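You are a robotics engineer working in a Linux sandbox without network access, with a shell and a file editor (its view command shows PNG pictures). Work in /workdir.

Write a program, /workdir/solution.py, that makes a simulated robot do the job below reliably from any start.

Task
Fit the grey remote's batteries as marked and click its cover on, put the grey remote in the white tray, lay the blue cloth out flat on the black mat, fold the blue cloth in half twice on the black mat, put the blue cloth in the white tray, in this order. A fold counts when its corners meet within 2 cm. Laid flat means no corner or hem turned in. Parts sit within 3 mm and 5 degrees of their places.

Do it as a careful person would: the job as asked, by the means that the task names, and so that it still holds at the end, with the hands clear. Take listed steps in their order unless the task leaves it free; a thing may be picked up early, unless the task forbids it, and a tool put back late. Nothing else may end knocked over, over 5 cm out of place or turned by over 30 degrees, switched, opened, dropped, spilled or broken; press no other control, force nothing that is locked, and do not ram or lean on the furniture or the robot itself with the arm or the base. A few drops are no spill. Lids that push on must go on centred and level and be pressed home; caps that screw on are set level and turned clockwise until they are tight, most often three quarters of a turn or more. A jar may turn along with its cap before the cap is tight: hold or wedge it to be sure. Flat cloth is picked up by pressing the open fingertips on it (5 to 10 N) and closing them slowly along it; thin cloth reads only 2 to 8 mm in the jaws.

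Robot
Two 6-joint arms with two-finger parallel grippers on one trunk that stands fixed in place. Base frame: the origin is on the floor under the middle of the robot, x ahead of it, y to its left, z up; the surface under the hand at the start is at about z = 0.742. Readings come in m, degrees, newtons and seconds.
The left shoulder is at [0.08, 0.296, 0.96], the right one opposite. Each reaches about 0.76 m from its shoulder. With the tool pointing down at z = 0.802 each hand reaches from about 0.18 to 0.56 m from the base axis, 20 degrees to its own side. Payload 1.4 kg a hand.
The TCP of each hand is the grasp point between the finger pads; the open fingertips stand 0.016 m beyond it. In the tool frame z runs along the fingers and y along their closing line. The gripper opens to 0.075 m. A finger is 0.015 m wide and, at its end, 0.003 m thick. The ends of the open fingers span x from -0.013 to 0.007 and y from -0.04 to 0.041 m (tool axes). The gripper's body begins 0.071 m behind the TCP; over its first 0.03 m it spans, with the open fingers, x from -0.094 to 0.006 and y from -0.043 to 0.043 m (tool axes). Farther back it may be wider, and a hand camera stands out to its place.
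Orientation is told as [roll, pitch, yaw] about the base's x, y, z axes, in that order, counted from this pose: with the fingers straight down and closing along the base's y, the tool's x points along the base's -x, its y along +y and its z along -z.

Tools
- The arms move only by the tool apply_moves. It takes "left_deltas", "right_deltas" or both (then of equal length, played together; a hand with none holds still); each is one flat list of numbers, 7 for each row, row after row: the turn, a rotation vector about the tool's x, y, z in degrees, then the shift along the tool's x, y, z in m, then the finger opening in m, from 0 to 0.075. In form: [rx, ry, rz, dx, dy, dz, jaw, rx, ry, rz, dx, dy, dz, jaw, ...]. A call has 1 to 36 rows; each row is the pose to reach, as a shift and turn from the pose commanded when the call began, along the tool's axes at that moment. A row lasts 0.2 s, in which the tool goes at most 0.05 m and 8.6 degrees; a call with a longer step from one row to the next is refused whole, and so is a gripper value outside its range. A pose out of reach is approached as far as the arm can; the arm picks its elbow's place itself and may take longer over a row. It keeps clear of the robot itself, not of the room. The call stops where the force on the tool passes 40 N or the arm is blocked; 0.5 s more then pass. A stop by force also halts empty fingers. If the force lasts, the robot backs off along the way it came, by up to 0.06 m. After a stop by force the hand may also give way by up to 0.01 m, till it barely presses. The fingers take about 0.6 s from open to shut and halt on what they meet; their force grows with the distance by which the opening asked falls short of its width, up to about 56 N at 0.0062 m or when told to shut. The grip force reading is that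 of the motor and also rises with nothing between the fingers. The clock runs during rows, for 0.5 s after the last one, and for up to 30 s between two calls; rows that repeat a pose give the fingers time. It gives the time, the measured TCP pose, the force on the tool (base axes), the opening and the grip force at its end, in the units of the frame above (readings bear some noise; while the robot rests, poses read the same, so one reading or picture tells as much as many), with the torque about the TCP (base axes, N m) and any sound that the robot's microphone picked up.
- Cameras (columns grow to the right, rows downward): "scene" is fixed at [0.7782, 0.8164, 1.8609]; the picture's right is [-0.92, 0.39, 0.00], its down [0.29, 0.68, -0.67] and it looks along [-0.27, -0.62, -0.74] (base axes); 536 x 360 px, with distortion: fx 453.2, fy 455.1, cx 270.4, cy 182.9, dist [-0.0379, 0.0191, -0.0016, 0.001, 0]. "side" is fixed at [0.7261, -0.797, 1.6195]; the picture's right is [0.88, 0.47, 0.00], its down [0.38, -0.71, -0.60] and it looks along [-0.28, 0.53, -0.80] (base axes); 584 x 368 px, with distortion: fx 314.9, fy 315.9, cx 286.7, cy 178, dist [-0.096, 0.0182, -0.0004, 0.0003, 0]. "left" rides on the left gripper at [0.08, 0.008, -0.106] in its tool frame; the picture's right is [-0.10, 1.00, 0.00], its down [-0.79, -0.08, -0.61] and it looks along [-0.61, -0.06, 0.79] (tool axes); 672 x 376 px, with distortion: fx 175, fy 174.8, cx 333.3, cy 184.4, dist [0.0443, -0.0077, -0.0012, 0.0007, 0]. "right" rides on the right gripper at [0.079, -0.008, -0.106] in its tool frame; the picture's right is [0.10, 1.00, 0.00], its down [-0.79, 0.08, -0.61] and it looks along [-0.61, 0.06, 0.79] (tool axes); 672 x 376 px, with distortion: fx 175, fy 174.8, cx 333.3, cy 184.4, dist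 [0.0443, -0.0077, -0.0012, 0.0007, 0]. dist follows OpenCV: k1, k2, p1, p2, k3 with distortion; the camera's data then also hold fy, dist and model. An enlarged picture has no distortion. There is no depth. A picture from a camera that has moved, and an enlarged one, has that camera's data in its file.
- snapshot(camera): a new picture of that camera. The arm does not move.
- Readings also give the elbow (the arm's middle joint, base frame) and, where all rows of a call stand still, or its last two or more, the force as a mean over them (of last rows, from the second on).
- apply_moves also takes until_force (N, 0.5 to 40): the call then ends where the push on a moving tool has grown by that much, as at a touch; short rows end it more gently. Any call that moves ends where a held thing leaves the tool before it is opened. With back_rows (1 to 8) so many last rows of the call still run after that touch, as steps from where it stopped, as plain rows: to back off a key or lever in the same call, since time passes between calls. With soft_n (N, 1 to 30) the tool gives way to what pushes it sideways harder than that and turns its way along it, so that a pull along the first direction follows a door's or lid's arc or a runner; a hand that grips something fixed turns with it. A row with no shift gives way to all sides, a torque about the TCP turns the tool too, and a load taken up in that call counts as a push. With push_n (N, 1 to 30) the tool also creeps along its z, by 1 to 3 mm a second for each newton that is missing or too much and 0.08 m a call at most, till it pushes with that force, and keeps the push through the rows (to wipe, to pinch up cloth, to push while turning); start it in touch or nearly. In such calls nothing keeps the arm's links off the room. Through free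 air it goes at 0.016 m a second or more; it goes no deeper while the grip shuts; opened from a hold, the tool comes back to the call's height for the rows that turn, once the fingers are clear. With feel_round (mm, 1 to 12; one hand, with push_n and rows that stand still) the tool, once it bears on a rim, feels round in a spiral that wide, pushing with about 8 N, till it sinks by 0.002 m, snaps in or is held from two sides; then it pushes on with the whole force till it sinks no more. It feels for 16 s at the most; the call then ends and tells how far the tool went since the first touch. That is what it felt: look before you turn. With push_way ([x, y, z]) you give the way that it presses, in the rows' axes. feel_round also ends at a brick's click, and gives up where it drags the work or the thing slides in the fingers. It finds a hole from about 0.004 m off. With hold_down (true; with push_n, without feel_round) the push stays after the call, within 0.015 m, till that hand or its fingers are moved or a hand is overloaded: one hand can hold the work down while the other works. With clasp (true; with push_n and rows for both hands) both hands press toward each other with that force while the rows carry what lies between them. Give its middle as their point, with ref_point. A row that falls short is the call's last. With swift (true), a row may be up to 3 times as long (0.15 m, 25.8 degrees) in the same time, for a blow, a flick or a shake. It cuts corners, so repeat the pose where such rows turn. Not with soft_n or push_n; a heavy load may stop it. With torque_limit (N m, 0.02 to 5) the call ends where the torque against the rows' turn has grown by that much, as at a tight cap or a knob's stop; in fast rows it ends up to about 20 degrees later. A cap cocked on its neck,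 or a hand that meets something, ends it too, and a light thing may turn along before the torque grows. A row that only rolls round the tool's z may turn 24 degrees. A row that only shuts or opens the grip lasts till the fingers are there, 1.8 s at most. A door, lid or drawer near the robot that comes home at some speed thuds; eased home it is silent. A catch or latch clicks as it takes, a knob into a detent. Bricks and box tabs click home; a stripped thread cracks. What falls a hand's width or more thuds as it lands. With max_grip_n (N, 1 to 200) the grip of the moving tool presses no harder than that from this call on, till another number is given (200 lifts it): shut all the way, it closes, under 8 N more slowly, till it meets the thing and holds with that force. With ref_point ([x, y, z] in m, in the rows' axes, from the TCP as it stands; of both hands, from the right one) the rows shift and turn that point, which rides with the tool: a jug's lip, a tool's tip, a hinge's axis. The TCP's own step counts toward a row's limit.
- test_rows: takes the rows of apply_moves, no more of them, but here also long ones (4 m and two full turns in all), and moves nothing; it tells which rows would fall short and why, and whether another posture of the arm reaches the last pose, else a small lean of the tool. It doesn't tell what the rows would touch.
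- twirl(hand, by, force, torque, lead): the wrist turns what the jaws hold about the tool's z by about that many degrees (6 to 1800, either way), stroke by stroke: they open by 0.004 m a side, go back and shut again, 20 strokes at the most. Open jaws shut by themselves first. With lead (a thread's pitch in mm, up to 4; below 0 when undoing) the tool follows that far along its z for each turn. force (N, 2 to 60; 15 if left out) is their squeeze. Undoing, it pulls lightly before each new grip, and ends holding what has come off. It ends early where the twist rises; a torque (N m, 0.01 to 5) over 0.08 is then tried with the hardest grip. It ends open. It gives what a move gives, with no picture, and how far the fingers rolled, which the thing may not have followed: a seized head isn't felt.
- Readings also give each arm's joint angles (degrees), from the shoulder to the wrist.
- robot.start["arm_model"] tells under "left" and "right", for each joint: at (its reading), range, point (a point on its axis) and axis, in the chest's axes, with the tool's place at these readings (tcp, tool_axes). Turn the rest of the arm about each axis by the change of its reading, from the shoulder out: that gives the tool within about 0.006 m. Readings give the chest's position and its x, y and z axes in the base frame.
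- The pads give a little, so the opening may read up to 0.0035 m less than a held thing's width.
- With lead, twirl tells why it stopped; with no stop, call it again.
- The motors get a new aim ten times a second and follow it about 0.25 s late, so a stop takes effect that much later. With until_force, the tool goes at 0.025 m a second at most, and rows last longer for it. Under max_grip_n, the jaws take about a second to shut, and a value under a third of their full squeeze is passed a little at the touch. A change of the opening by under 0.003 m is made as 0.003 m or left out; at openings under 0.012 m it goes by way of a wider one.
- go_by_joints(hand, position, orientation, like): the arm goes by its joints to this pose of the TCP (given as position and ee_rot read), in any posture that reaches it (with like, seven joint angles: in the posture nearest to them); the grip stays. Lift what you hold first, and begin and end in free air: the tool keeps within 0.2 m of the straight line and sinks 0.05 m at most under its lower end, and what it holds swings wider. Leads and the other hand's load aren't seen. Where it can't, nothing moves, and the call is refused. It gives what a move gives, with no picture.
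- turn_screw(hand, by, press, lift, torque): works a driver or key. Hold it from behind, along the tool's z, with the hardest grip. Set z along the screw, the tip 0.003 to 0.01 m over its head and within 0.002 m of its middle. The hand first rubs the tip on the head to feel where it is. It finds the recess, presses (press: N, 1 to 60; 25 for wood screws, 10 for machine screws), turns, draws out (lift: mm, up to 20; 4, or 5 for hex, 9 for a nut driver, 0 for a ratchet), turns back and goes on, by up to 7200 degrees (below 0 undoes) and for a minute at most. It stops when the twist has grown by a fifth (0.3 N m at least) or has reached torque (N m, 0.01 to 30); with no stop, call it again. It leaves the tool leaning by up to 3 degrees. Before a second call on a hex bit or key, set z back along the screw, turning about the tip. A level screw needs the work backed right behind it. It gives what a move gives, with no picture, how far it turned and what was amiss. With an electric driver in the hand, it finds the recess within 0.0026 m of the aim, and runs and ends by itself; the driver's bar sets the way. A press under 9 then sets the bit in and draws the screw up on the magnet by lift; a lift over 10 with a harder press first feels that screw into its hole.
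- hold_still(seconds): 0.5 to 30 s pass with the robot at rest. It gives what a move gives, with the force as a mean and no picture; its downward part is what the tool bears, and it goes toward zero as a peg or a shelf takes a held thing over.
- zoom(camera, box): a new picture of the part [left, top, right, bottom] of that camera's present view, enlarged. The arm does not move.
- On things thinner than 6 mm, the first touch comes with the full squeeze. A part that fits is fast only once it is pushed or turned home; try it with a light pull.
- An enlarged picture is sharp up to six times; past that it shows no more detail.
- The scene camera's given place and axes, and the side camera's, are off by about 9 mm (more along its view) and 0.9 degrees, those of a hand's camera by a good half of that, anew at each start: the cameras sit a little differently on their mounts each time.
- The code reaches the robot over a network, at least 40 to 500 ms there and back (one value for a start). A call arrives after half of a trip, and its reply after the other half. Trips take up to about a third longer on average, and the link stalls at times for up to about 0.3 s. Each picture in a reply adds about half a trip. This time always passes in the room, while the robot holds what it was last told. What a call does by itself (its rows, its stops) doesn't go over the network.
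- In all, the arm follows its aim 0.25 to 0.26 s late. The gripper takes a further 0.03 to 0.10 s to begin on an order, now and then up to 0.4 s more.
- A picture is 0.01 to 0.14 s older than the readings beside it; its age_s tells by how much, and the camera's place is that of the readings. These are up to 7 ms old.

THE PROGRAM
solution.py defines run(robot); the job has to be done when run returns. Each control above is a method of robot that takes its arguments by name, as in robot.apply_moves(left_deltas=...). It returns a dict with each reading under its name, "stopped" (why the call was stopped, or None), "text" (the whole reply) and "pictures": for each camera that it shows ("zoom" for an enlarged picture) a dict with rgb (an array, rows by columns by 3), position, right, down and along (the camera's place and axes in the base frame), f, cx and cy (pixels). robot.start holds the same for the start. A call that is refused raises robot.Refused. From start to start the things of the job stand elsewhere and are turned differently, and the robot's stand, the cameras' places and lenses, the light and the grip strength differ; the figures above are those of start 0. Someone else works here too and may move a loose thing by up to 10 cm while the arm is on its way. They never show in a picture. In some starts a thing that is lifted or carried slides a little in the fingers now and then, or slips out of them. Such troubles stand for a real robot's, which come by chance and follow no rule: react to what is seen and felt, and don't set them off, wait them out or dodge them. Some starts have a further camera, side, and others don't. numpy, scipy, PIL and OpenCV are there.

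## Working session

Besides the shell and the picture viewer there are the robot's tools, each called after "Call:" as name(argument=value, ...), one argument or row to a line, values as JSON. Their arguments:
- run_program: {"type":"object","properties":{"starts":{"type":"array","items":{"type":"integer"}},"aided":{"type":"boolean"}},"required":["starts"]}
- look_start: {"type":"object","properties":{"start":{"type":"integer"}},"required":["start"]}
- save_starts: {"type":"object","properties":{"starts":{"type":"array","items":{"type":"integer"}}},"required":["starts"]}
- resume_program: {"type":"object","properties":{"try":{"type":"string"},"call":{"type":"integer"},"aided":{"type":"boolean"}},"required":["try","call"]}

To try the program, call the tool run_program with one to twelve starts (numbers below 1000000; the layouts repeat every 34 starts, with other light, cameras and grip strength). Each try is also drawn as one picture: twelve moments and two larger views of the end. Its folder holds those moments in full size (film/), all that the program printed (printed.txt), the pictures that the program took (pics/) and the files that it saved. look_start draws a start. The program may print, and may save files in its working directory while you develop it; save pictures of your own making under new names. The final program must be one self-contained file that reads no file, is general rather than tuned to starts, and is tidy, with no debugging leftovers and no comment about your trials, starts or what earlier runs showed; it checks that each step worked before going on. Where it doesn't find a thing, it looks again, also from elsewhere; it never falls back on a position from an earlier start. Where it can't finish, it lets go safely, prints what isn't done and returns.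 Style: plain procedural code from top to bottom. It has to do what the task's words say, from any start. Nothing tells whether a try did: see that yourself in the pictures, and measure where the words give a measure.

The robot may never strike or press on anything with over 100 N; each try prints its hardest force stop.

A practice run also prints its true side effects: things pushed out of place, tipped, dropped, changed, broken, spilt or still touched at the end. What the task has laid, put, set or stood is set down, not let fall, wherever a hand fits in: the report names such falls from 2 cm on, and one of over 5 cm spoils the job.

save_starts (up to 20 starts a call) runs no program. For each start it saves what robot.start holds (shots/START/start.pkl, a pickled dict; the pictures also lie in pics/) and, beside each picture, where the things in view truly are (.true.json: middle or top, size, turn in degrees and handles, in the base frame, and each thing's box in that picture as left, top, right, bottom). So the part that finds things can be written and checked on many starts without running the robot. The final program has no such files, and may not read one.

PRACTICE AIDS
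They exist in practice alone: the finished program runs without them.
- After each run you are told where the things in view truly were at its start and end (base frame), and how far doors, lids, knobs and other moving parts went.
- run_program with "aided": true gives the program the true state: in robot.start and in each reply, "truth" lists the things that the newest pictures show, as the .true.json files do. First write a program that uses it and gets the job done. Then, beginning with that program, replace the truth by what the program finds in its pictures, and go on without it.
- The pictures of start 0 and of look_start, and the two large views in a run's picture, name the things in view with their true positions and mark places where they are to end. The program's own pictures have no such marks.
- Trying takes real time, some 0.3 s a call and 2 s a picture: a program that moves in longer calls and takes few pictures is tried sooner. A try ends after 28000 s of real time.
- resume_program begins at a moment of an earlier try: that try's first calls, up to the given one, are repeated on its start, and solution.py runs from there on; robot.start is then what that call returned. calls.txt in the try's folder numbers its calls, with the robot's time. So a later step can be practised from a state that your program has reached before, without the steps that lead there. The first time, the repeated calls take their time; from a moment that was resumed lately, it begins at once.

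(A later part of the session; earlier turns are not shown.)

```bash
cd /workdir; sed -n 1,260p src/50_remote.py
```

```text
# ---------------------------------------------------------------- picking and placing

# For each thing: the pieces that are fitted, the half size, how far a first guess may be off, the scores from which it
# counts as spotted and as made out, the fingertips' height in its frame, its width in the jaws, their opening and squeeze.
THINGS = {
    "remote": SimpleNamespace(pieces=REMOTE, half=(0.085, 0.024), spread=(4, 4, 3, 0.7, 0.7, 4), score=0.8, share=0.4,
                              tips=0.006, width=0.048, opening=0.064, squeeze=45),
    "cover": SimpleNamespace(pieces=COVER, half=(0.031, 0.024), spread=(4, 4, 3, 1, 1, 4), score=0.62, share=0.6,
                             tips=0.0035, width=0.048, opening=0.06, squeeze=35),
    "battery": SimpleNamespace(pieces=BATTERY, half=(0.025, 0.008), spread=(4, 4, 4, 0.01, 8, 8), score=0.3, share=0.65,
                               tips=-0.0035, width=0.0143, opening=0.026, squeeze=30),
    "tray": SimpleNamespace(pieces=TRAY, half=(0.155, 0.105), spread=(15, 15, 1, 0.2, 0.2, 5), score=0.45, share=0.3)}
CARRY = 0.036  # things are carried this high above the table
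WIDE = (0.007, 0.004, 0.002, 0.001, 0.0006)  # the reaches of a fit that starts from a rough guess
TILT = 9  # a part goes into the remote one end first, at this angle


def vantage_poses(hand):
    """Places from which a hand's camera sees its side of the table, the strip along the robot's platform included."""
    side = SIDE[hand]
    poses = [tool([x, side * y, z], side * yaw, lean) for x, y, z, yaw, lean in (
        (0.34, 0.38, 0.98, -80, 0), (0.37, 0.1, 0.98, 65, 0), (0.3, 0.2, 1.0, -10, 15), (0.4, 0.4, 0.98, 100, 5), (0.38, 0.02, 0.96, -60, 15))]
    return [pose for pose in poses if room(hand, pose) > 1]


def table_cells(views):
    """The cells of the green top and of the mat, without the neighbouring tables."""
    grid = np.dstack([TABLE, np.full(TABLE.shape[:2], TABLE_Z)])
    green = sum(np.nan_to_num(sample(shades_of(view).green, project(view, grid))) > 0.06 for view in views) > 0
    green = cv2.morphologyEx(green.astype(np.uint8), cv2.MORPH_OPEN, np.ones((5, 5))) | within(S.mat, 0.22, 0.22)
    _, labels, stats, _ = cv2.connectedComponentsWithStats(green)
    inside = carry(inv(S.mat), grid[labels == 1 + stats[1:, 4].argmax()])
    low, high = np.percentile(inside, 0.3, axis=0), np.percentile(inside, 99.7, axis=0)
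    return within(S.mat @ shift((low + high) / 2), *(high - low)[:2] / 2)


def look_over(side=1):
    """Pictures of the mat and of the table to its left (1) or right (-1) from all cameras, as the arms stand."""
    area = box_corners((0.17, 0.7), (S.mat[1, 3] - 0.25 * side, S.mat[1, 3] + 0.55 * side), [TABLE_Z])
    return [look_closely(name, area) for name in S.fixed] + [look(hand) for hand in HANDS]


def spot(name, views):
    if name == "tray":
        return spot_tray(views, S.table & ~within(S.mat, 0.2, 0.2))
    if name == "cover":
        return spot_cover(views, S.table, S.place["remote"])
    if name == "battery":
        return spot_battery(views, S.table, [S.place["remote"] @ seat(slot) for slot in S.filled if slot])
    return spot_remote(views, S.table)


def search(hand, name):
    """Find a thing on the table, looking from more and more places."""
    for each in HANDS:
        rise(each, 0.86)
    park(OTHER[hand])
    views, matches = [], []
    for pose in vantage_poses(hand):
        travel(hand, pose, pause=2)
        views = views + look_over(SIDE[hand])
        for trial in (views, views[-2:]):
            matches.append((*spot(name, trial), trial))
            DBG('search', name, np.round(place(matches[-1][0]), 3), round(yaw_of(matches[-1][0])), round(matches[-1][1], 2))
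            if matches[-1][1] > THINGS[name].score:
                S.place[name], _, S.views = matches[-1]
                return S.place[name]
    pose, score, S.views = max(matches, key=lambda match: match[1])
    if score < 0.6 * THINGS[name].score:
        raise Failed(f"the {name} was not found")
    S.place[name] = pose
    return pose


def frame_of(name, pose, margin=0.012):
    half_x, half_y = np.add(THINGS[name].half, margin)
    return carry(pose, box_corners((-half_x, half_x), (-half_y, half_y), (0, 0.015)))


def upright(pose, up):
    """A battery's pose rolled about its axis so that its z is nearest to `up`."""
    local = pose[:3, :3].T @ up
    return pose @ turn(0, np.degrees(np.arctan2(-local[1], local[2])))


def make_out(name, view, pose):
    """The pose of a lying thing that fits the picture best, and the share of its edges that agree with it."""
    thing, fits = THINGS[name], []
    for guess in [pose] + [pose @ shift(sum(SLEEVE), 0, 0) @ turn(2, 180)] * (name == "battery"):
        guess = line_up([view], thing.pieces, guess, 0.012, (-6, -3, 0, 3, 6))
        fits.append(fit_pose([view], thing.pieces, guess, thing.spread, WIDE))
    if name == "remote":
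        fits.append(fit_pose([view], thing.pieces, fit_pose([view], [LABEL], guess, thing.spread, WIDE)[0], thing.spread, WIDE[2:]))
    DBG('  fit', name, [round(float(f[1]), 2) for f in fits])
    return max(fits, key=lambda fit: fit[1] + (0.6 * cap_shows(view, fit[0]) if name == "battery" else 0))


def first(options, complaint):
    for option in options:
        return option
    raise Failed(complaint)


def can_lower(hand, pose):
    return all(reachable(hand, shift(0, 0, up) @ pose) for up in (0, 0.025, 0.05))


def grasps(hand, name, pose):
    """The poses from which the hand can take a thing, the plainest first."""
    thing, found = THINGS[name], []
    for flip, pitch, roll in box_corners((0, 180), range(-36, 37, 6), range(-24, 25, 8) if name == "battery" else [0]):
        lift = 0.006 * abs(np.sin(np.radians(pitch))) + 0.005 * abs(np.sin(np.radians(roll)))
        grasp = pose @ shift(-0.004 if name == "remote" else 0, 0, 0) @ turn(0, roll) @ shift(0, 0, thing.tips + lift)
        grasp = grasp @ by_tips(tool([0, 0, 0], flip, pitch))
        q = joints_for(hand, grasp)
        if not np.isnan(q).any():
            found.append((abs(pitch) + 0.8 * abs(roll) + 0.03 * abs(q[5]) + 0.5 * max(40 - q[2], 0), grasp))
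    found.sort(key=lambda entry: entry[0])
    return (grasp for _, grasp in found if can_lower(hand, grasp))


def in_hand(name, grasp, pose):
    held = inv(grasp) @ pose
    return upright(held, -Z) if name == "battery" else held


def plan(hand, name, pose, goals):
    """A grasp of the thing at `pose` with which the hand can also set it at one of the goals, and that goal."""
    for grasp in grasps(hand, name, pose) if len(goals) else ():
        for goal in goals:
            down = goal @ inv(in_hand(name, grasp, pose))
            label_in_view = name != "cover" or down[:3, 0] @ S.place["remote"][:3, 0] < 0
            tilts = [0] if name == "remote" else [0, TILT, -TILT]
            if label_in_view and all(can_lower(hand, down @ turn(1, tilt)) for tilt in tilts):
                return grasp, goal
    return None, None


def look_pose(hand, grasp, back, height):
    """A pose above a grasp from which the camera has a clear sight of the thing."""
    pose = shift(0, 0, height) @ grasp @ shift(back, 0, 0)
    pose = shift(max(0.2 - place(pose @ mount(hand))[0], 0), 0, 0) @ pose
    inward = unit(at_height(SHOULDER[hand] - place(pose), 0))
    options = (shift(k * inward) @ pose for k in (0, 0.015, -0.015, 0.03, -0.03, 0.05, -0.05))
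    return first((option for option in options if reachable(hand, option, 2)), f"the {hand} hand cannot look there")


def sight(hand, name, goals=()):
    """Go over a thing and measure its pose closely, searching anew if it is no longer where it was seen."""
    for _ in range(3):
        pose = search(hand, name) if S.place.get(name) is None else S.place[name]
        grasp = plan(hand, name, pose, goals)[0]
        if grasp is None:
            grasp = first(grasps(hand, name, pose), f"the {hand} hand cannot take the {name}")
        rise(hand, 0.8)
        glide(hand, look_pose(hand, grasp, 0.03 if name == "remote" else 0, 0.055), THINGS[name].opening, pause=2)
        view = look_closely(hand, frame_of(name, pose))
        pose, share = make_out(name, view, pose)
        keep_fit(view, [(pose, name)])
        S.place[name] = pose if share > THINGS[name].share else None
        if S.place[name] is not None:
            return view
    raise Failed(f"the {name} could not be made out closely")


def holds(hand, name):
    return THINGS[name].width - 0.005 < gap(hand) < THINGS[name].width + 0.003


def pick(hand, name, grasp):
    """Take up the thing that has just been sighted."""
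    thing, pose = THINGS[name], S.place[name]
    S.place[name] = None
    glide(hand, shift(0, 0, 0.035) @ grasp)
    go(hand, shift(0, 0, 0.018) @ grasp, step=0.01, pause=1)
    settle(hand, shift(0, 0, 0.018) @ grasp, 0.0015, 3)
    view = look_closely(hand, frame_of(name, pose))
    again, share = fit_pose([view], thing.pieces, pose, np.multiply(thing.spread, 0.4))
    keep_fit(view, [(again, name)]); DBG('  again', np.round(place(inv(pose) @ again) * 1000, 1), round(share, 2))
    in_sight = np.isfinite(sample(shades_of(view).light, project(view, frame_of(name, pose, -0.004)))).mean() > 0.7
    if in_sight and share < thing.share / 2:
        raise Failed(f"the {name} has moved")
    go(hand, grasp, step=0.006, pause=1)
    settle(hand, grasp, 0.0018, 2); show(hand, 'at grasp')
    if place(now(hand))[2] - grasp[2, 3] > 0.0035:
        raise Failed(f"a finger landed on something beside the {name}")
    grip(hand, 0, 1, max_grip_n=thing.squeeze)
    held = inv(now(hand)) @ pose
    held[1, 3] = 0
    S.load = SimpleNamespace(hand=hand, name=name, held=upright(held, -Z) if name == "battery" else held, back=now(hand))
    if not (holds(hand, name) and go(hand, shift(0, 0, CARRY) @ aim(hand), step=0.012) and holds(hand, name)):
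        raise Failed(f"the {name} did not come up in the fingers")


def check_load():
    if not holds(S.load.hand, S.load.name):
        raise Failed(f"the {S.load.name} slipped out of the fingers")


def release(wider=0.01):
    hand, S.load, width = S.load.hand, None, THINGS[S.load.name].width
    grip(hand, width + wider, 1)
    rise(hand, 0.8)
    resync(hand)


def put_down(goal):
    """Carry the held thing to a place, see how it lies in the fingers by now, and set it down."""
    load = S.load
    glide(load.hand, shift(0, 0, CARRY) @ goal @ inv(load.held), pause=1)
    check_load()
    pose = now(load.hand) @ load.held
    view = look_closely(load.hand, frame_of(load.name, pose))
    pose, share = fit_pose([view], THINGS[load.name].pieces, pose, (5, 0.5, 2, 0.3, 3, 0.7), WIDE)
    keep_fit(view, [(pose, load.name)]); DBG('  slid', np.round(place(inv(load.held) @ inv(now(load.hand)) @ pose) * 1000, 1))
    if share > THINGS[load.name].share / 2 and load.name != "battery":
        load.held = inv(now(load.hand)) @ pose
    down = goal @ inv(load.held)
    go(load.hand, shift(0, 0, 0.026) @ down, shift(0, 0, -0.002) @ down, step=0.008, pause=1); show(load.hand, 'put down')
    check_load()
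    S.place[load.name] = goal
    release()


def recover():
    """After a mishap: take what is still held back to where it came from, let go and lift the hands clear."""
    load = S.load
    if load and holds(load.hand, load.name):
        try:
            rise(load.hand, load.back[2, 3] - TIP + CARRY)
            glide(load.hand, shift(0, 0, CARRY) @ load.back)
            go(load.hand, load.back, step=0.008, pause=1)
        except Failed as trouble:
            print(trouble)
    if load:
        release()
    for hand in HANDS:
        rise(hand, 0.84)


def attempt(step, *arguments, tries=5):
    """Do a step, starting it afresh after each mishap."""
    for again in range(tries):
        try:
            if again:
                recover()
            return step(*arguments)
        except MISHAPS as trouble:
            print(f"{trouble}; trying again"); DBG('MISHAP', trouble if isinstance(trouble, Failed) else traceback.format_exc())
    raise Failed("too many mishaps")


def work_spots(name):
    """Free places on the mat for a thing, lying across the left arm's reach, the handiest first."""
    taken = overhead(S.views, MAT_Z + 0.006)[3] < -0.3
    taken &= within(S.mat, 0.2, 0.2) & ~within(S.place[name], *np.add(THINGS[name].half, 0.02))
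    if name != "remote" and S.place.get("remote") is not None:
        taken |= within(S.place["remote"], 0.095, 0.035)
    taken = np.insert(TABLE[cv2.erode(taken.astype(np.uint8), np.ones((3, 3))) > 0], 2, 0, 1)
    half, spots = np.array(THINGS[name].half), []
```

```bash
cd /workdir; sed -n 260,501p src/50_remote.py; cat src/90_run.py; cat dev/full.py dev/dbg.py
```

```text
    half, spots = np.array(THINGS[name].half), []
    for x, y, turned in box_corners(*[np.arange(-0.18, 0.19, 0.02)] * 2, (-110, -90, -70, 70, 90, 110)):
        point = carry(S.mat, [x, y, 0.007 if name == "battery" else 0])
        pose = shift(point) @ turn(2, heading(point - SHOULDER["left"]) + turned)
        if np.abs(carry(inv(S.mat), frame_of(name, pose, 0.008))[:, :2]).max() < MAT_SIZE / 2:
            spots.append((np.hypot(point[0] - 0.36, point[1] - 0.02) + 0.001 * abs(abs(turned) - 90), pose))
    spots.sort(key=lambda entry: entry[0])
    return [pose for _, pose in spots[:400] if not (np.abs(carry(inv(pose), taken)[:, :2]) < half + 0.025).all(1).any()][:30]


def move_to_mat(hand, name):
    """Move the thing that has just been sighted to a handy place on the mat."""
    grasp, goal = plan(hand, name, S.place[name], work_spots(name))
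    if grasp is None:
        raise Failed(f"there is no free place for the {name}")
    pick(hand, name, grasp)
    put_down(goal)


def fetch(hand, name, goals):
    """Take a thing up so that it can be set at one of the goals, shifting it to a handier place first if need be."""
    for _ in range(2):
        sight(hand, name, goals)
        grasp, goal = plan(hand, name, S.place[name], goals)
        if grasp is not None:
            pick(hand, name, grasp)
            return goal
        move_to_mat(hand, name)
    raise Failed(f"the {name} cannot be taken in a fitting way")


# ---------------------------------------------------------------- the remote

def seat(slot):
    """A battery's place in the slot (1 or -1), turned as that slot's marks say."""
    return shift(BAY, slot * SLOT, SEAT) @ turn(2, 0 if S.marks[slot] > 0 else 180)


def handy(remote):
    """Whether the remote lies wholly on the mat, with room for the left hand to work on it from either end."""
    on_mat = np.abs(carry(inv(S.mat), frame_of("remote", remote, 0))[:, :2]).max() < MAT_SIZE / 2
    bay = remote @ shift(BAY, 0, 0.03)
    return on_mat and all(can_lower("left", bay @ tool([0, 0, 0], flip)) for flip in (0, 180))


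def ready_remote():
    """Sight the remote and, if it doesn't lie handy, move it."""
    view = sight("left", "remote")
    if not handy(S.place["remote"]):
        move_to_mat("left", "remote")
        view = sight("left", "remote")
    return view


def read_slots():
    """Read the way round that each slot's drawing asks for, looking from more places till it is plain."""
    view = ready_remote()
    S.marks = {1: 0.0, -1: 0.0}
    for flip, back in ((0, 0), (180, 0), (0, 0.03), (180, 0.03), (0, -0.03)):
        for slot in S.marks:
            S.marks[slot] += read_marks(view, S.place["remote"], slot)
        DBG('marks', S.marks)
        if min(np.abs(list(S.marks.values()))) > 0.12:
            return
        glide("left", look_pose("left", S.place["remote"] @ tool([BAY, 0, 0.025], flip), back, 0.04), pause=2)
        view = look_closely("left", frame_of("remote", S.place["remote"]))
        S.place["remote"], _ = make_out("remote", view, S.place["remote"])
    raise Failed("the marks in the remote could not be read")


def without(view, name, pose):
    """The same view, with what a held thing hides left out."""
    mask = np.zeros(view.rgb.shape[:2], np.uint8)
    half_x, half_y = THINGS[name].half
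    cover_up(mask, view, carry(pose, box_corners((-half_x, half_x), (-half_y, half_y), (-0.006, 0.006) if name == "battery" else (0, 0.012))))
    seen = SimpleNamespace(pale=np.where(cv2.dilate(mask, np.ones((5, 5))), np.nan, shades_of(view).pale))
    return SimpleNamespace(pose=view.pose, lens=view.lens, shades=seen)


def look_past_load():
    """Pictures of the held part and the remote under it: one with the part, and all of them without it."""
    load, remote = S.load, S.place["remote"]
    part = now(load.hand) @ load.held
    frames = [np.vstack([frame_of(load.name, part, 0.005), carry(remote, box_corners((0.005, 0.09), (-0.025, 0.025), [0.015]))])]
    if load.name == "cover":
        frames.append(carry(remote, box_corners((-0.06, 0.01), (-0.02, 0.02), [0.022])))
    views = [look_closely(load.hand, frame) for frame in frames]
    return views[0], [without(view, load.name, part) for view in views]


def locate_remote(views, guess, reach):
    """The remote's pose under the held part. The cover hides the bay, so there the label leads."""
    spread = (2, 2, 1.5, 0.3, 0.3, 1.5)
    if S.load.name == "cover":
        guess, _ = fit_pose(views, [LABEL], line_up(views, [LABEL], guess, reach, (-3, 0, 3)), spread)
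        return fit_pose(views, OPEN_REMOTE, guess, spread, (0.0012, 0.0006))
    return fit_pose(views, OPEN_REMOTE, line_up(views, OPEN_REMOTE, guess, reach, (-3, 0, 3)), spread, (0.002, 0.001, 0.0006))


def measure_both(goal):
    """Measure the held part and the remote under it in the same picture."""
    load = S.load
    check_load()
    view, bare = look_past_load()
    part, share = fit_pose([view], THINGS[load.name].pieces, now(load.hand) @ load.held, (3, 0.5, 1, 0.3, 2, 1), WIDE)
    remote, agreed = locate_remote(bare, S.place["remote"], 0.006)
    keep_fit(view, [(part, load.name), (remote, 'remote')])
    DBG('  over remote', np.round(place(inv(S.place['remote']) @ remote) * 1000, 1), round(agreed, 2), 'held', np.round(place(inv(now(load.hand)) @ part) * 1000, 1), round(share, 2))
    if share < 0.28 or agreed < 0.35:
        S.place["remote"] = None
        raise Failed(f"the {load.name} or the remote is not where it should be")
    load.held, S.place["remote"] = in_hand(load.name, now(load.hand), part), remote


def over(goal, along, height, tilt):
    """The tool pose that holds the load near its place on the remote, with the end toward the remote's +x tilted down."""
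    middle = shift(place(goal))
    return S.place["remote"] @ shift(along, 0, height) @ middle @ turn(1, tilt) @ inv(middle) @ goal @ inv(S.load.held)


def snapped():
    return any("snap" in sound or "click" in sound for sound in S.heard)


def lay_in(goal, short, force):
    """Dip one end of the held part into the bay, slide it up to the bay's end, level it, press on it and let go."""
    hand = S.load.hand
    glide(hand, over(goal, -short, 0.036, 0))
    go(hand, over(goal, -short, 0.028, TILT), step=0.008, pause=1)
    measure_both(goal)
    go(hand, over(goal, -short, 0.019, TILT), step=0.005, pause=1)
    settle(hand, over(goal, -short, 0.019, TILT), 0.0008, 4)
    S.heard.clear()
    go(hand, over(goal, -short, 0.0105, TILT), step=0.003, pause=1); rec('dipped', goal)
    go(hand, over(goal, 0.003, 0.0105, TILT), step=0.002); rec('slid', goal)
    go(hand, *(over(goal, 0.003 + 0.002 * k, 0.0105 - 0.006 * k, TILT * (1 - k)) for k in np.linspace(0.2, 1, 5))); rec('level', goal)
    go(hand, over(goal, 0.003, -0.003, 0), step=0.002, pause=1); rec('down', goal)
    press(hand, force)
    press(hand, 0); rec('pressed %d' % force, goal)
    release(0.005)


def thumb(point, opening, force):
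    """Press on a point of the remote with the fingertips."""
    poses = [S.place["remote"] @ shift(point) @ by_tips(tool([0, 0, 0], flip)) @ shift(0.003, 0, 0) for flip in (0, 180)]
    pose = min(poses, key=lambda pose: np.linalg.norm(twist_of(inv(aim("left")) @ pose)) + 999 * (not can_lower("left", pose)))
    glide("left", shift(0, 0, 0.03) @ pose, opening)
    go("left", shift(0, 0, 0.012) @ pose, step=0.006, pause=1)
    settle("left", shift(0, 0, 0.012) @ pose, 0.001, 4)
    go("left", shift(0, 0, -0.004) @ pose, step=0.003, pause=1); show("left", 'thumb')
    press("left", force); show("left", 'pressing')
    press("left", 0)
    rise("left", 0.8)
    resync("left")


def laid_at(view, name, goal):
    """The pose of a part that was laid into the remote, or None, and how far its ends are from their places, in mm."""
    there, pieces = S.place["remote"] @ goal, THINGS[name].pieces
    spread = (1, 1, 4, 0.01, 3, 2) if name == "battery" else (2, 3, 3, 2, 3, 2)
    guesses = [line_up([view], pieces, shift(0, 0, up) @ there, 0.004) for up in (0, 0.006)]
    pose, share = max((fit_pose([view], pieces, guess, spread, WIDE[2:]) for guess in guesses), key=lambda fit: fit[1])
    ends = np.outer((-1, 1), X) * THINGS[name].half[0]
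    off = 1000 * np.abs(carry(inv(there) @ pose, ends) - ends).max(0)
    keep_fit(view, [(pose, name), (S.place["remote"], 'remote')]); DBG('  fitted', name, np.round(place(inv(there) @ pose) * 1000, 1), np.round(off, 1), round(share, 2), snapped()); tparts()
    return pose if share > 0.3 else None, off


def fit_part(name, slot):
    """Lay a battery into its slot (1 or -1) or the cover on the bay (0), and press it till it has clicked home."""
    goals, short, force, top, opening = (([seat(slot)], 0.0035, 8, SEAT + RADIUS, 0.005) if slot else
                                         ([LID, LID @ turn(2, 180)], 0.006, 18, 0.022, 0.025))
    if S.place.get("remote") is None:
        ready_remote()
    if slot not in S.filled:
        goal = fetch("left", name, [S.place["remote"] @ goal for goal in goals])
        lay_in(inv(S.place["remote"]) @ goal, short, force)
        S.filled.append(slot)
    for presses in range(4):
        pose, off = laid_at(ready_remote(), name, goals[0])
        looks_home = pose is not None and (off[1] if slot and snapped() else off.max()) < 2.5
        if looks_home and presses >= (1 if snapped() else 3):
            return
        if presses == 3 or not snapped() and (pose is None or off[1] > 3 or off[2] > 12 - 4 * min(presses, 1)):
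            break
        thumb([BAY, slot * SLOT, top], opening, 20 + 2 * presses)
    if not snapped():
        S.filled.remove(slot)
        S.place[name] = pose
    raise Failed(f"the {name} is not home")


def see_tray(guess):
    """The tray's pose as the cameras now show it, with its x toward the end that is nearer to the right arm."""
    views = look_over(-1)
    guesses = [guess, spot("tray", views)[0]]
    tray, share = max((fit_pose(views, TRAY, guess, THINGS["tray"].spread, (0.025, 0.012, 0.006)) for guess in guesses), key=lambda fit: fit[1])
    keep_fit(views[-1], [(tray, 'tray')]); DBG('tray', place(tray), yaw_of(tray), share)
    if share < THINGS["tray"].share:
        raise Failed("the tray could not be made out")
    S.place["tray"] = tray if tray[:3, 0] @ (SHOULDER["right"] - place(tray)) > 0 else tray @ turn(2, 180)
    return S.place["tray"]


def overlook_tray(tray):
    reach = unit(at_height(place(tray) - SHOULDER["right"], 0))
    options = (tool(at_height(place(tray) - reach * back, z), heading(reach), 5) for back in (0.03, 0.06, 0.1, 0.14) for z in (1.0, 0.95))
    travel("right", first((pose for pose in options if reachable("right", pose)), "the tray is out of reach"), pause=2)


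def find_tray():
    """Spot the tray and fit its outline from above."""
    tray = search("right", "tray")
    overlook_tray(tray)
    return see_tray(tray)


def tray_has_moved():
    before = S.place["tray"]
    corners = frame_of("tray", before), frame_of("tray", see_tray(before))
    return np.linalg.norm(corners[0][:, None] - corners[1], axis=2).min(1).max() > 0.016


def stow_remote():
    """Set the remote across one end of the tray, the near one if the arm can."""
    tray = find_tray()
    goals = [tray @ shift(along, 0, 0.004) @ turn(2, yaw) for along in (0.103, 0.09, -0.103, 0.075, -0.08) for yaw in (90, -90)]
    for goals in (goals[:2], goals[:6], goals):
        if S.place.get("remote") is None:
            search("right", "remote")
        if plan("right", "remote", S.place["remote"], goals)[0] is not None:
            break
    goal = fetch("right", "remote", goals)
    glide("right", shift(0, 0, CARRY) @ goal @ inv(S.load.held), pause=1)
    if tray_has_moved():
        raise Failed("the tray has moved")
    put_down(goal)
    sight("right", "remote")
    inside = carry(inv(see_tray(tray)), frame_of("remote", S.place["remote"], 0))
    DBG('in tray', np.round(inside[::2], 3).tolist())
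    if (np.abs(inside) > [0.155, 0.105, 0.03]).any():
        raise Failed("the remote does not lie in the tray")
# ---------------------------------------------------------------- the job

def do_cloth():
    """Spread, fold and stow the cloth. Its outline tells after each move how far the job has really come."""
    S.slack, S.dice = 0.009, np.random.default_rng(0)
    forget_spreading()
    folds, repeats, upset = -1, 0, False
    for _ in range(P.n):
        try:
            if upset:
                upset = False
                give_up_holds()
            cloth, before = survey(), folds; tc('  now')
            folds = next((times for times in (folds + 1, folds) if 0 <= times <= 2 and is_folded(cloth, times)), -1)
            repeats = repeats + 1 if folds == before >= 0 else 0
            PEEK[0] = folds >= 0; folds != before and save_state('fold%d_%d' % (folds, S.robot.calls))
            if folds < 0 or repeats > 2:
                folds = -1
                spread_further(cloth)
            else:
                forget_spreading()
                (fold_once, fold_again, stow_cloth)[folds](cloth)
                if folds == 2:
                    return
        except MISHAPS as trouble:
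            print(f"{trouble}; trying again"); DBG('MISHAP', trouble if isinstance(trouble, Failed) else traceback.format_exc())
            upset = True
    raise Failed("too many mishaps")


def look_round():
    get_bearings(); save_state('cal')
    S.table = table_cells(look_over())


def run(robot):
    begin(robot)
    S.place, S.filled, S.load, S.holds = {}, [], None, []
    to_do = ["fit the batteries", "click the cover on", "put the remote in the tray", "spread, fold and stow the cloth"]
    try:
        attempt(look_round)
        attempt(read_slots)
        for slot in (1, -1):
            attempt(fit_part, "battery", slot)
        to_do.pop(0)
        attempt(fit_part, "cover", 0)
        to_do.pop(0)
        attempt(stow_remote); PEEK[0] = False; save_state('stowed')
        to_do.pop(0)
        do_cloth(); save_state('end')
        print("done")
    except MISHAPS as trouble:
        print(f"{trouble}; not done: {', '.join(to_do)}"); DBG('GIVING UP', traceback.format_exc())
        for let_go_safely in (recover, give_up_holds):
            try:
                let_go_safely()
            except MISHAPS as trouble:
                print(trouble)
_run=run
@guard
def run(robot):
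    _run(Spy(robot))
# ---- development helpers
import pickle, time, os, sys, traceback
np.set_printoptions(precision=4,suppress=True,linewidth=170)
T0=time.time()
def DBG(*a):
    with open('log.txt','a') as f: print('[%5.0f|%4.0f]'%(S.reading['t'],time.time()-T0),*a,file=f)
def save_state(name):
    pickle.dump({k:v for k,v in S.__dict__.items() if k not in('robot',)},open(name+'.pkl','wb'))
    DBG('STATE',name,'call',S.robot.calls)
class Spy:
    def __init__(s,robot,calls=0): s.r=robot;s.calls=calls;s.start=robot.start;s.Refused=robot.Refused;s.last=robot.start;s.truth={}; s.keep(robot.start)
    def keep(s,r):
        for n in {t['name'] for t in r.get('truth',[])}: s.truth[n]=[t for t in r['truth'] if t['name']==n]
    def __getattr__(s,n):
        def f(**k):
            s.calls+=1;r=getattr(s.r,n)(**k);s.last=r;s.keep(r)
            if n not in('snapshot','zoom','test_rows'):
                ex=[l for l in r['text'].split('\n') if not l.startswith(('t:','left_','right_','chest','left joints','right joints','stops so far'))]
                tag=' '.join(ex)
                for a,b in(('would meet the other arm','MEET'),('held thing left','left tool'),('was blocked','blocked')):
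                    if a in tag and 'leant' not in tag: tag=b
                if ex and tag!=s.__dict__.get('tag'): DBG('   >>',s.calls,tag)
                if tag=='blocked' or 'passed its limit' in tag: DBG('   STOP',' '.join(ex)[:200],[(r[h+'_position'],r[h+'_contact_force'],r[h+'_ft_torque'],r[h+'_joint angles'],np.round(S.goal[h])) for h in HANDS])
                s.tag=tag
            return r
        return f
def load_state(robot,path,calls):
    S.__dict__.update(pickle.load(open(path,'rb')));S.robot=Spy(robot,calls)
def truth(name): return S.robot.truth.get(name)
def show(h,tag=''):
    a,n=aim(h),now(h);r=S.reading
    DBG(tag,h,'p',place(n),'err',np.round((place(n)-place(a))*1000,1),np.round(twist_of(n@inv(a)),1),'F',r[h+'_contact_force'],'gap',gap(h),r[h+'_finger_force'],'q',np.round(S.motor[h]))
def keep(view,name):
    pickle.dump(view,open(name+'.view','wb'));cv2.imwrite(name+'.png',view.rgb[...,::-1]);return view
def guard(f):
    def run(robot):
        try: f(robot)
        except Exception: DBG(traceback.format_exc())
    return run
def W(p):
    m=truth('black mat')[0]['top']; return carry(S.mat@turn(2,wrap(-yaw_of(S.mat),90)+yaw_of(S.mat))@shift(-np.array(m)),p)
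def tcorners(): return W(np.array(truth('blue cloth')[0]['own_corners']))
def tcloth(tag=''):
    c=truth('blue cloth')[0];DBG(tag,'cloth',np.round(tcorners(),3).tolist(),'open',c['lies_open'],'top',c['top_z'])
def shot(name,cam,centre,half=0.22):
    v=look_closely(cam,np.array(centre)+box_corners(*[(-half*.7,half*.7)]*3));return keep(v,name)
def overlay(view,things,name=None):
    im=view.rgb[...,::-1].copy()
    for pose,pieces in things:
        for piece in pieces:
            for p in silhouette(view,pose,piece,4)[1]:
                if np.isfinite(p).all(): cv2.circle(im,tuple(np.round(p).astype(int).tolist()),0,(0,255,255),-1)
    if name: cv2.imwrite(name+'.png',im)
    return im
NK=[0]
def keep_fit(view,things):
    NK[0]+=1;overlay(view,[(p,THINGS[n].pieces) for p,n in things],'f%02d'%NK[0])
    pickle.dump((SimpleNamespace(**{k:v for k,v in view.__dict__.items() if k!='shades'}),things),open('f%02d.view'%NK[0],'wb'))
def tparts():
    look('scene');r=truth('grey remote')[0];R=shift(r['centre'])@turn(2,r['yaw']+180)@shift(0,0,-.011)
    DBG('TRUE',[(n[:3],np.round(carry(inv(R),t['centre'])*1000).tolist(),round(wrap(t['yaw']-r['yaw']+180)),t['tilt']) for n in('red battery','battery cover') for t in truth(n) or []])
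def save_state(name):
    pickle.dump({k:v for k,v in S.__dict__.items() if k not in('robot','views')},open(name+'.pkl','wb'))
    DBG('STATE',name,'call',S.robot.calls)
def rec(tag,goal):
    h=S.load.hand;DBG('  ',tag,np.round(place(inv(S.place['remote']@shift(place(goal)))@now(h)@S.load.held)*1000,1),S.reading[h+'_contact_force'])
def tparts():
    if not S.robot.truth: return
    look('scene');r=truth('grey remote')[0];R=shift(r['centre'])@turn(2,r['yaw']+180)@shift(0,0,-.011)
    DBG('TRUE',[(n[:3],np.round(carry(inv(R),t['centre'])*1000).tolist(),round(wrap(t['yaw']-r['yaw']+180)),t['tilt']) for n in('red battery','battery cover') for t in truth(n) or []])
NP=[0]
def pic(im,kind):
    NP[0]+=1;cv2.imwrite('%s%03d.png'%(kind,NP[0]),im);return NP[0]
def mark(view,points):
    im=view.rgb[...,::-1].copy()
    for p,c in zip(points,((0,255,255),(0,0,255),(0,255,0),(255,0,255))):
        if p is not None and np.isfinite(project(view,np.array([p]))).all(): cv2.circle(im,tuple(np.round(project(view,np.array([p]))[0]).astype(int).tolist()),4,c,-1)
    pic(im,'m')
PEEK=[True]
def peek(hand):
    if PEEK[0]: mark(look_closely(hand,carry(now(hand),box_corners((-0.035,0.035),(-0.04,0.04),(TIP,)))),carry(now(hand),box_corners((0,),(-gap(hand)/2,gap(hand)/2),(TIP,))))
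def draw_survey(cloth,views):
    m=place(S.mat) if cloth is None or np.abs(cloth.middle-place(S.mat))[:2].max()<.2 else cloth.middle
    c=.0014;st=np.arange(.27,-.27,-c);g=np.stack(np.broadcast_arrays(m[0]+st[:,None],m[1]+st[None],MAT_Z+.002),-1)
    tops=[np.stack([sample(v.rgb[...,k].astype(np.float32),project(v,g)) for k in(2,1,0)],-1) for v in views]
    im=np.nan_to_num(tops[[v.name for v in views].index('scene')]).astype(np.uint8)
    px=lambda p:(int(round((m[1]+.27-p[1])/c)),int(round((m[0]+.27-p[0])/c)))
    t=truth('blue cloth')
    if t:
        for p in tcorners(): cv2.circle(im,px(p),5,(0,0,255),1)
    if cloth:
        for p in cloth.rim[::2]: cv2.circle(im,px(p),0,(255,255,255),-1)
        for k,v in enumerate(cloth.corners): cv2.circle(im,px(v.tip),2,(0,255,255),-1);cv2.putText(im,str(k),px(v.tip-.02*v.inward+[-.005,.005,0]),0,.45,(0,255,255),1)
        cv2.putText(im,'%.2f'%cloth.area+(' (%.2f)'%t[0]['lies_open'] if t else ''),(5,im.shape[0]-8),0,.6,(255,255,255),1)
    n=pic(im,'s');pickle.dump((cloth,tcorners() if t else None,t,S.mat,[SimpleNamespace(**{k:v for k,v in w.__dict__.items() if k!='shades'}) for w in views]),open('s%03d.sv'%n,'wb'))
    if cloth: DBG('SURVEY',n,'area %.2f'%cloth.area,[(k,round(v.angle),round(v.blunt*1000)) for k,v in enumerate(cloth.corners)])
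def tc(tag):
    if not S.robot.truth: return
    look('scene');p=tcorners();c=truth('blue cloth')[0]
    DBG(tag,np.round(p*1000-[0,0,742]).astype(int).tolist(),'open',c['lies_open'],'top',round(c['top_z']*1000-742),'d',sorted(round(np.linalg.norm(p[i]-p[j])*1000) for i in range(4) for j in range(i)))
def old_state(robot,path,calls):
    load_state(robot,path,calls);S.tint={n:np.ones(3,np.float32) for n in S.lens};S.heard=[];S.holds=[]
    for n in S.lens: learn_tint(look(n))
    S.table=within(S.mat,.3,.5)
LAST=[]
def scene(c,h=.16):
    if PEEK[0]: pic(shot('x','scene',c,h).rgb[...,::-1],'m')
def start_number(): return int(os.getcwd().split('start')[-1])
def bench(robot,run='086'):
    S.__dict__.update(pickle.load(open('/workdir/runs/%s_start%d/stowed.pkl'%(run,start_number()),'rb')));S.robot=Spy(robot,0)
    S.link={};note(robot.start);S.unsure=set(HANDS);S.holds=[];S.dice=np.random.default_rng(0);S.slack=.02
    S.jaw={h:min(gap(h),OPEN) for h in HANDS};S.goal={h:S.link[h].copy() for h in HANDS};S.command={h:S.motor[h].copy() for h in HANDS}
    forget_spreading()
```

```bash
cd /workdir; for s in 35 39; do echo == $s; cut -c1-330 runs/101_start$s/log.txt | grep -v "^\[.*\]    >>.*heard" | head -150; done
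```

```text
== 35
[   38|  43] calib right 7 [  0.04  -0.45  -0.12  -0.58   0.08   2.28  -6.69 -11.12  -3.02  -0.05  -0.31   0.25   0.86   4.6    1.14   0.49   0.44   0.02] [1.4 1.  1.9 0.9 1.  1.7 0.9]
[   72|  77] calib left 6 [ 0.1  -0.01 -0.2  -1.22  1.67  1.61 -9.86 -6.66 -5.54  0.11 -0.82 -0.67 -0.2   6.84 -4.49 -0.24  0.33 -0.05] [1.7 1.5 1.3 2.1 2.3 2.3]
[   76|  79] STATE cal call 35
[   84|  99] search remote [0.358 0.292 0.74 ] 85 1.35
[   96| 106]   fit remote [0.52, 0.43]
[   99| 110]   again [-1.5  0.3 -1.8] 0.48
[  101| 112] at grasp left p [0.3588 0.2875 0.7653] err [ 0.7  0.2 -0.5] [-0.2 -0.1  0.3] F [0.6, 0.9, 2.4] gap 0.064 0.1 q [ -6.  27. 125.  30.  92.  80.]
[  116| 131]   slid [-1.5  1.  -3.3]
[  116| 134]    >> 57 left tool
[  119| 134] put down left p [0.3545 0.0243 0.7774] err [0. 0. 0.] [-0.  0.  0.] F [0.1, -0.5, -0.1] gap 0.0166 0.2 q [ 46.  41.  95.  45.  85. -89.]
[  119| 134] MISHAP the remote slipped out of the fingers
[  130| 150] search remote [0.352 0.02  0.74 ] -130 1.25
[  137| 157]   fit remote [0.59, 0.76]
[  137| 157] marks {1: np.float32(0.07532555), -1: np.float32(0.00092053413)}
[  140| 159]   fit remote [0.82, 0.82]
[  140| 159] marks {1: np.float32(-0.22430879), -1: np.float32(-0.31550568)}
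[  146| 170] search battery [0.222 0.274 0.747] -70 0.66
[  152| 175]   fit battery [0.96, 0.64]
[  155| 178]   again [-0.6  0.2 -0.4] 0.88
[  158| 180] at grasp left p [0.2197 0.2743 0.7612] err [-1.2  0.3  1.4] [ 0.2 -0.1 -0.2] F [-0.8, -1.5, 2.3] gap 0.0265 0.0 q [ 16.   9. 154.  19.  87. -52.]
[  161| 186]    >> 88 left tool
[  164| 186] MISHAP the left hand was stopped on its way
[  174| 200] search battery [0.264 0.482 0.747] 30 0.68
[  183| 207]   fit battery [0.99, 0.7]
[  187| 212]   again [ 0.1  0.3 -0.8] 0.97
[  190| 213] at grasp left p [0.2672 0.4849 0.761 ] err [ 0.5 -0.7 -0.1] [-0.1  0.  -0.1] F [0.6, -0.4, 0.8] gap 0.0242 0.0 q [-41.  31. 120.  31.  88. -13.]
[  198| 226]   over remote [ 1.1 -1.3  1. ] 0.53 held [-0.8  0.8 13.1] 0.86
[  202| 230]    dipped [-4.   1.1 11.1] [0.8, 0.8, 1.5]
[  203| 232]    slid [1.5 0.4 9.8] [-3.6, 4.7, 0.9]
[  205| 235]    level [ 0.5 -0.   3.8] [-1.0, 1.8, 2.7]
[  207| 237]    down [0.5 0.4 2.7] [0.0, 0.7, 5.2]
[  211| 242]    pressed 8 [ 0.5  0.1 -2.4] [2.9, -1.5, 1.4]
[  215| 247]   fit remote [0.59, 0.68]
[  215| 247]   fitted battery [ 0.3 -0.2 -2.1] [0.3 0.3 2.8] 0.85 True
[  215| 249] TRUE [('red', [41.0, 9.0, 13.0], -180, 5), ('bat', [-109.0, -195.0, 4.0], 53, 0)]
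[  223| 254] thumb left p [ 0.3253 -0.0172  0.7763] err [ 1.6 -0.4  0.5] [ 0.2 -0.1 -0.1] F [0.4, -0.8, 2.0] gap 0.0042 0.0 q [42. 43. 93. 46. 88. 87.]
[  225| 256] pressing left p [ 0.3247 -0.0147  0.7703] err [-0.5  2.5 -6. ] [ 0.6 -0.1  0. ] F [-0.4, 0.3, 20.2] gap 0.0042 0.1 q [42. 43. 94. 45. 88. 87.]
[  229| 262]   fit remote [0.61, 0.74]
[  229| 262]   fitted battery [ 0.6 -0.5 -3.3] [0.6 0.5 3.4] 0.83 True
[  229| 264] TRUE [('red', [41.0, 9.0, 12.0], -179, 6), ('bat', [-109.0, -195.0, 4.0], 53, 0)]
[  239| 275] search battery [ 0.438 -0.564  0.747] 170 0.22
[  239| 276] search battery [ 0.438 -0.564  0.747] 170 0.22
[  249| 287] search battery [ 0.436 -0.568  0.747] 100 0.23
[  249| 288] search battery [ 0.436 -0.568  0.747] 100 0.21
[  256| 298] search battery [0.522 0.43  0.747] 10 0.18
[  256| 298] search battery [0.52  0.432 0.747] 20 0.17
[  266| 310] search battery [0.522 0.43  0.747] 10 0.18
[  266| 311] search battery [ 0.442 -0.566  0.747] 170 0.21
[  277| 325] search battery [0.522 0.43  0.747] 10 0.19
[  277| 326] search battery [ 0.44  -0.57   0.747] 100 0.22
[  277| 326] MISHAP the left hand cannot take the battery
[  277| 326] MISHAP the left hand cannot take the battery
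[  277| 326] MISHAP the left hand cannot take the battery
[  277| 326] MISHAP the left hand cannot take the battery
[  277| 326] MISHAP the left hand cannot take the battery
[  277| 326] GIVING UP Traceback (most recent call last):
  File "solution.py", line 2320, in run
    attempt(fit_part, "battery", slot)
    ~~~~~~~^^^^^^^^^^^^^^^^^^^^^^^^^^^
  File "solution.py", line 1293, in attempt
    raise Failed("too many mishaps")
<run_path>.Failed: too many mishaps

== 39
[   35|  42] calib right 8 [ -0.01  -0.11  -0.34   1.71  -0.01   2.73   2.55 -18.41  -6.24  -0.14  -0.77  -0.05   2.82  -2.39   1.99   0.21   0.03   0.05] [3.8 1.9 1.4 1.3 2.2 2.1 1.8 1.3]
[   65|  78] calib left 6 [ -0.02  -0.28  -0.33  -0.85  -1.58  -2.47  -6.41 -14.95  -5.03   0.38  -0.6    0.17  -4.95   1.81  -0.23  -0.17   0.15   0.03] [2.5 2.4 4.  1.8 1.  1.4]
[   68|  80] STATE cal call 37
[   75|  96] search remote [0.372 0.244 0.74 ] 75 1.23
[   84| 105]   fit remote [0.61, 0.49]
[   89| 110]   again [ 0.2 -0.3 -1.1] 0.6
[   91| 111] at grasp left p [0.3746 0.2417 0.7646] err [0.5 0.5 0.3] [0.3 0.1 0.1] F [0.2, 0.4, 2.1] gap 0.064 0.1 q [  1.  30. 120.  31.  93.  79.]
[  104| 127]   slid [-1.2  0.8 -2.2]
[  106| 130] put down left p [0.3545 0.0188 0.7645] err [-1.2  2.2  1. ] [ 0.5  0.1 -0.2] F [0.0, -0.7, 4.1] gap 0.0472 40.0 q [ 47.  42.  97.  43.  88. -85.]
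[  115| 139]   fit remote [0.58, 0.56]
[  115| 139] marks {1: np.float32(-0.5140866), -1: np.float32(-0.42936766)}
[  123| 150] search battery [0.228 0.296 0.747] -70 0.58
[  126| 153]   fit battery [0.96, 0.61]
[  130| 157]   again [ 0.1  0.3 -0.5] 0.83
[  131| 159] at grasp left p [0.2293 0.2946 0.7604] err [-1.5  0.1  1.2] [-0.1  0.3  0.1] F [0.0, 0.1, 3.8] gap 0.0264 0.0 q [  9.  10. 153.  19.  90. -56.]
[  140| 171]   over remote [ 0.2 -0.7 -1. ] 0.53 held [-0.6  1.  14.3] 0.87
[  147| 179]    dipped [-3.5  0.2 10.6] [-3.6, 3.8, 0.8]
[  148| 181]    slid [ 0.9  2.5 12.5] [-3.1, 4.2, 0.3]
[  150| 183]    level [ 2.  -0.6  5. ] [-0.8, 0.8, 2.3]
[  151| 185]    down [ 2.  -0.3  4.3] [0.4, 1.5, 5.2]
[  155| 189]    pressed 8 [ 1.7 -1.3 -0. ] [-0.1, 0.3, 0.2]
[  158| 194]   fit remote [0.6, 0.6]
[  158| 194]   fitted battery [-0.7 -0.   0.9] [1.  0.4 5.3] 0.85 True
[  158| 195] TRUE [('red', [42.0, 8.0, 13.0], -179, 47), ('red', [-300.0, -270.0, 5.0], 96, 0), ('bat', [-66.0, -216.0, 4.0], 27, 0)]
[  163| 199] thumb left p [ 0.3268 -0.0219  0.7761] err [ 0.7 -0.2  1.4] [-0.2 -0.3 -0. ] F [0.0, 0.2, 1.4] gap 0.0059 0.1 q [42. 42. 95. 44. 91. 90.]
[  165| 201] pressing left p [ 0.3253 -0.0199  0.7708] err [-1.4  2.  -5.3] [ 0.7  0.1 -0.1] F [-0.3, 0.6, 21.3] gap 0.0059 0.8 q [43. 43. 95. 44. 91. 90.]
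[  169| 207]   fit remote [0.58, 0.58]
[  169| 207]   fitted battery [-0.  -0.2 -1.6] [0.4 0.7 5.8] 0.77 True
[  169| 208] TRUE [('red', [42.0, 8.0, 12.0], -180, 41), ('red', [-300.0, -270.0, 5.0], 96, 0), ('bat', [-66.0, -216.0, 4.0], 27, 0)]
[  178| 220] search battery [0.372 0.422 0.747] -40 0.63
[  181| 224]   fit battery [0.0, 0.0]
[  186| 232] search battery [0.346 0.32  0.747] -40 0.68
[  189| 236]   fit battery [0.92, 0.61]
[  192| 239]   again [ 0.1  1.2 -0.6] 0.97
[  193| 241] at grasp left p [0.3486 0.3197 0.7592] err [ 0.4  0.1 -0. ] [ 0.   0.1 -0.1] F [0.1, 0.3, 2.1] gap 0.0261 0.2 q [ -1.  30. 121.  29.  90. -40.]
[  202| 256]   over remote [ 0.9 -0.3 -0. ] 0.57 held [ 0.2  1.1 12.5] 0.69
[  207| 264]    dipped [-3.5  1.5 11.2] [0.5, 1.8, 1.1]
[  208| 266]    slid [ 2.2 -1.1  9.7] [-2.3, 3.8, 0.4]
[  210| 268]    level [ 1.2 -0.9  4.6] [-0.4, -0.4, 3.1]
[  211| 271]    down [ 1.4 -0.7  3.2] [-0.7, 0.4, 5.6]
[  214| 276]    pressed 8 [ 1.1 -1.  -0. ] [3.0, -1.9, 1.2]
[  218| 280]   fit remote [0.52, 0.62]
[  218| 280]   fitted battery [-1.   0.2  3.3] [1.7 0.5 9. ] 0.8 False
[  218| 281] TRUE [('red', [42.0, 9.0, 12.0], -180, 42), ('red', [42.0, -9.0, 14.0], -179, 62), ('bat', [-68.0, -216.0, 4.0], 27, 0)]
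[  223| 286] thumb left p [ 0.3136 -0.0104  0.7758] err [ 0.9 -1.2  1.5] [ 0.2 -0.1 -0.1] F [1.4, -0.6, 3.9] gap 0.0063 0.1 q [ 42.  39. 100.  42.  91.  90.]
[  225| 288] pressing left p [ 0.3128 -0.0081  0.771 ] err [-0.9  2.3 -4.9] [0.7 0.2 0. ] F [0.0, 0.0, 20.8] gap 0.0063 1.2 q [ 42.  40. 100.  42.  91.  90.]
[  228| 294]   fit remote [0.48, 0.49]
[  228| 294]   fitted battery [-1.6  0.2  1.6] [1.6 0.3 2.4] 0.85 True
[  228| 294] TRUE [('red', [42.0, 9.0, 12.0], -180, 43), ('red', [42.0, -9.0, 12.0], -179, 54), ('bat', [-68.0, -216.0, 4.0], 27, 0)]
[  237| 305] search cover [0.246 0.218 0.74 ] 70 0.87
[  240| 309]   fit cover [0.98]
[  242| 312]   again [ 1.  -0.5 -0.3] 0.97
[  244| 314] at grasp left p [0.2455 0.2166 0.7583] err [-0.7  0.5  0.5] [ 0.2 -0.1  0.1] F [0.1, -0.9, 2.7] gap 0.0601 0.0 q [ 31.  12. 150.  18.  90. -74.]
[  247| 321]    >> 176 left tool
[  250| 321] MISHAP the left hand was stopped on its way
[  259| 331] search cover [0.314 0.046 0.74 ] 55 0.61
[  259| 332] search cover [0.32  0.056 0.74 ] 50 0.62
[  263| 336]   fit cover [0.35]
[  268| 344] search cover [0.314 0.046 0.74 ] 55 0.61
[  268| 344] search cover [0.32  0.056 0.74 ] 50 0.61
[  276| 353] search cover [0.312 0.044 0.74 ] 55 0.67
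[  287| 363]   fit cover [0.51]
[  292| 371] search cover [0.314 0.046 0.74 ] 55 0.61
[  292| 372] search cover [0.318 0.054 0.74 ] 50 0.6
[  299| 382] search cover [0.312 0.044 0.74 ] 55 0.66
[  311| 394]   fit cover [0.52]
[  311| 394] MISHAP the cover could not be made out closely
[  317| 403] search cover [0.314 0.046 0.74 ] 55 0.61
[  317| 403] search cover [0.32  0.056 0.74 ] 50 0.62
[  324| 412] search cover [0.312 0.044 0.74 ] 55 0.66
[  336| 422]   fit cover [0.5]
[  341| 428] search cover [0.314 0.046 0.74 ] 55 0.6
[  341| 429] search cover [0.318 0.054 0.74 ] 50 0.61
[  348| 436] search cover [0.312 0.044 0.74 ] 55 0.66
[  360| 443]   fit cover [0.52]
[  364| 451] search cover [0.314 0.046 0.74 ] 55 0.61
[  364| 452] search cover [0.32  0.056 0.74 ] 50 0.63
[  369| 454]   fit cover [0.52]
[  369| 454] MISHAP the cover could not be made out closely
[  374| 460] search cover [0.314 0.046 0.74 ] 55 0.61
[  374| 461] search cover [0.32  0.056 0.74 ] 50 0.61
[  382| 467] search cover [0.312 0.044 0.74 ] 55 0.67
[  393| 474]   fit cover [0.5]
[  398| 480] search cover [0.314 0.046 0.74 ] 55 0.61
[  398| 480] search cover [0.316 0.052 0.74 ] 50 0.6
[  405| 486] search cover [0.312 0.044 0.74 ] 55 0.66
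[  417| 492]   fit cover [0.52]
[  422| 497] search cover [0.314 0.046 0.74 ] 55 0.61
[  422| 498] search cover [0.318 0.054 0.74 ] 50 0.61
[  429| 505] search cover [0.312 0.044 0.74 ] 55 0.67
[  440| 515]   fit cover [0.52]
[  440| 515] MISHAP the cover could not be made out closely
[  446| 525] search cover [0.314 0.046 0.74 ] 55 0.61
[  446| 525] search cover [0.32  0.056 0.74 ] 50 0.62
[  453| 536] search cover [0.312 0.044 0.74 ] 55 0.67
[  464| 546]   fit cover [0.51]
[  469| 554] search cover [0.314 0.046 0.74 ] 55 0.61
[  469| 554] search cover [0.318 0.054 0.74 ] 50 0.6
[  477| 565] search cover [0.312 0.044 0.74 ] 55 0.66
[  488| 575]   fit cover [0.5]
[  493| 583] search cover [0.314 0.046 0.74 ] 55 0.6
[  493| 584] search cover [0.318 0.054 0.74 ] 50 0.6
[  500| 593] search cover [0.312 0.044 0.74 ] 55 0.66
[  512| 606]   fit cover [0.51]
[  512| 606] MISHAP the cover could not be made out closely
[  512| 606] GIVING UP Traceback (most recent call last):
  File "solution.py", line 2322, in run
    attempt(fit_part, "cover", 0)
    ~~~~~~~^^^^^^^^^^^^^^^^^^^^^^
  File "solution.py", line 1293, in attempt
    raise Failed("too many mishaps")
<run_path>.Failed: too many mishaps
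```

```bash
cd /workdir; ls runs/101_start35 | head -80 | tr '\n' ' '; echo; cat runs/101_start35/printed.txt; sed -n 50,60p runs/101_start35/calls.txt; sed -n 82,92p runs/101_start35/calls.txt; sed -n 170,178p runs/101_start39/calls.txt
```

```text
cal.pkl calls.txt f01.png f01.view f02.png f02.view f03.png f03.view f04.png f04.view f05.png f05.view f06.png f06.view f07.png f07.view f08.png f08.view f09.png f09.view f10.png f10.view f11.png f11.view f12.png f12.view f13.png f13.view film film.png log.txt pics printed.txt solution.py 
the remote slipped out of the fingers; trying again
the left hand was stopped on its way; trying again
the left hand cannot take the battery; trying again
the left hand cannot take the battery; trying again
the left hand cannot take the battery; trying again
the left hand cannot take the battery; trying again
the left hand cannot take the battery; trying again
too many mishaps; not done: fit the batteries, click the cover on, put the remote in the tray, spread, fold and stow the cloth
50 99.3 s zoom
51 101.4 s apply_moves
52 103.3 s apply_moves
53 105.0 s apply_moves
54 113.1 s apply_moves
55 116.1 s apply_moves
56 116.5 s zoom
57 118.7 s apply_moves
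58 120.7 s apply_moves
59 121.9 s apply_moves
60 123.0 s go_by_joints
82 153.8 s apply_moves
83 155.2 s apply_moves
84 155.6 s zoom
85 157.7 s apply_moves
86 159.5 s apply_moves
87 161.2 s apply_moves
88 163.8 s apply_moves
89 165.3 s apply_moves
90 166.3 s apply_moves
91 167.4 s go_by_joints
92 168.6 s apply_moves
170 241.3 s apply_moves
171 242.5 s apply_moves
172 242.5 s zoom
173 244.0 s apply_moves
174 245.6 s apply_moves
175 247.0 s apply_moves
176 250.4 s apply_moves
177 251.7 s apply_moves
178 252.5 s apply_moves
```

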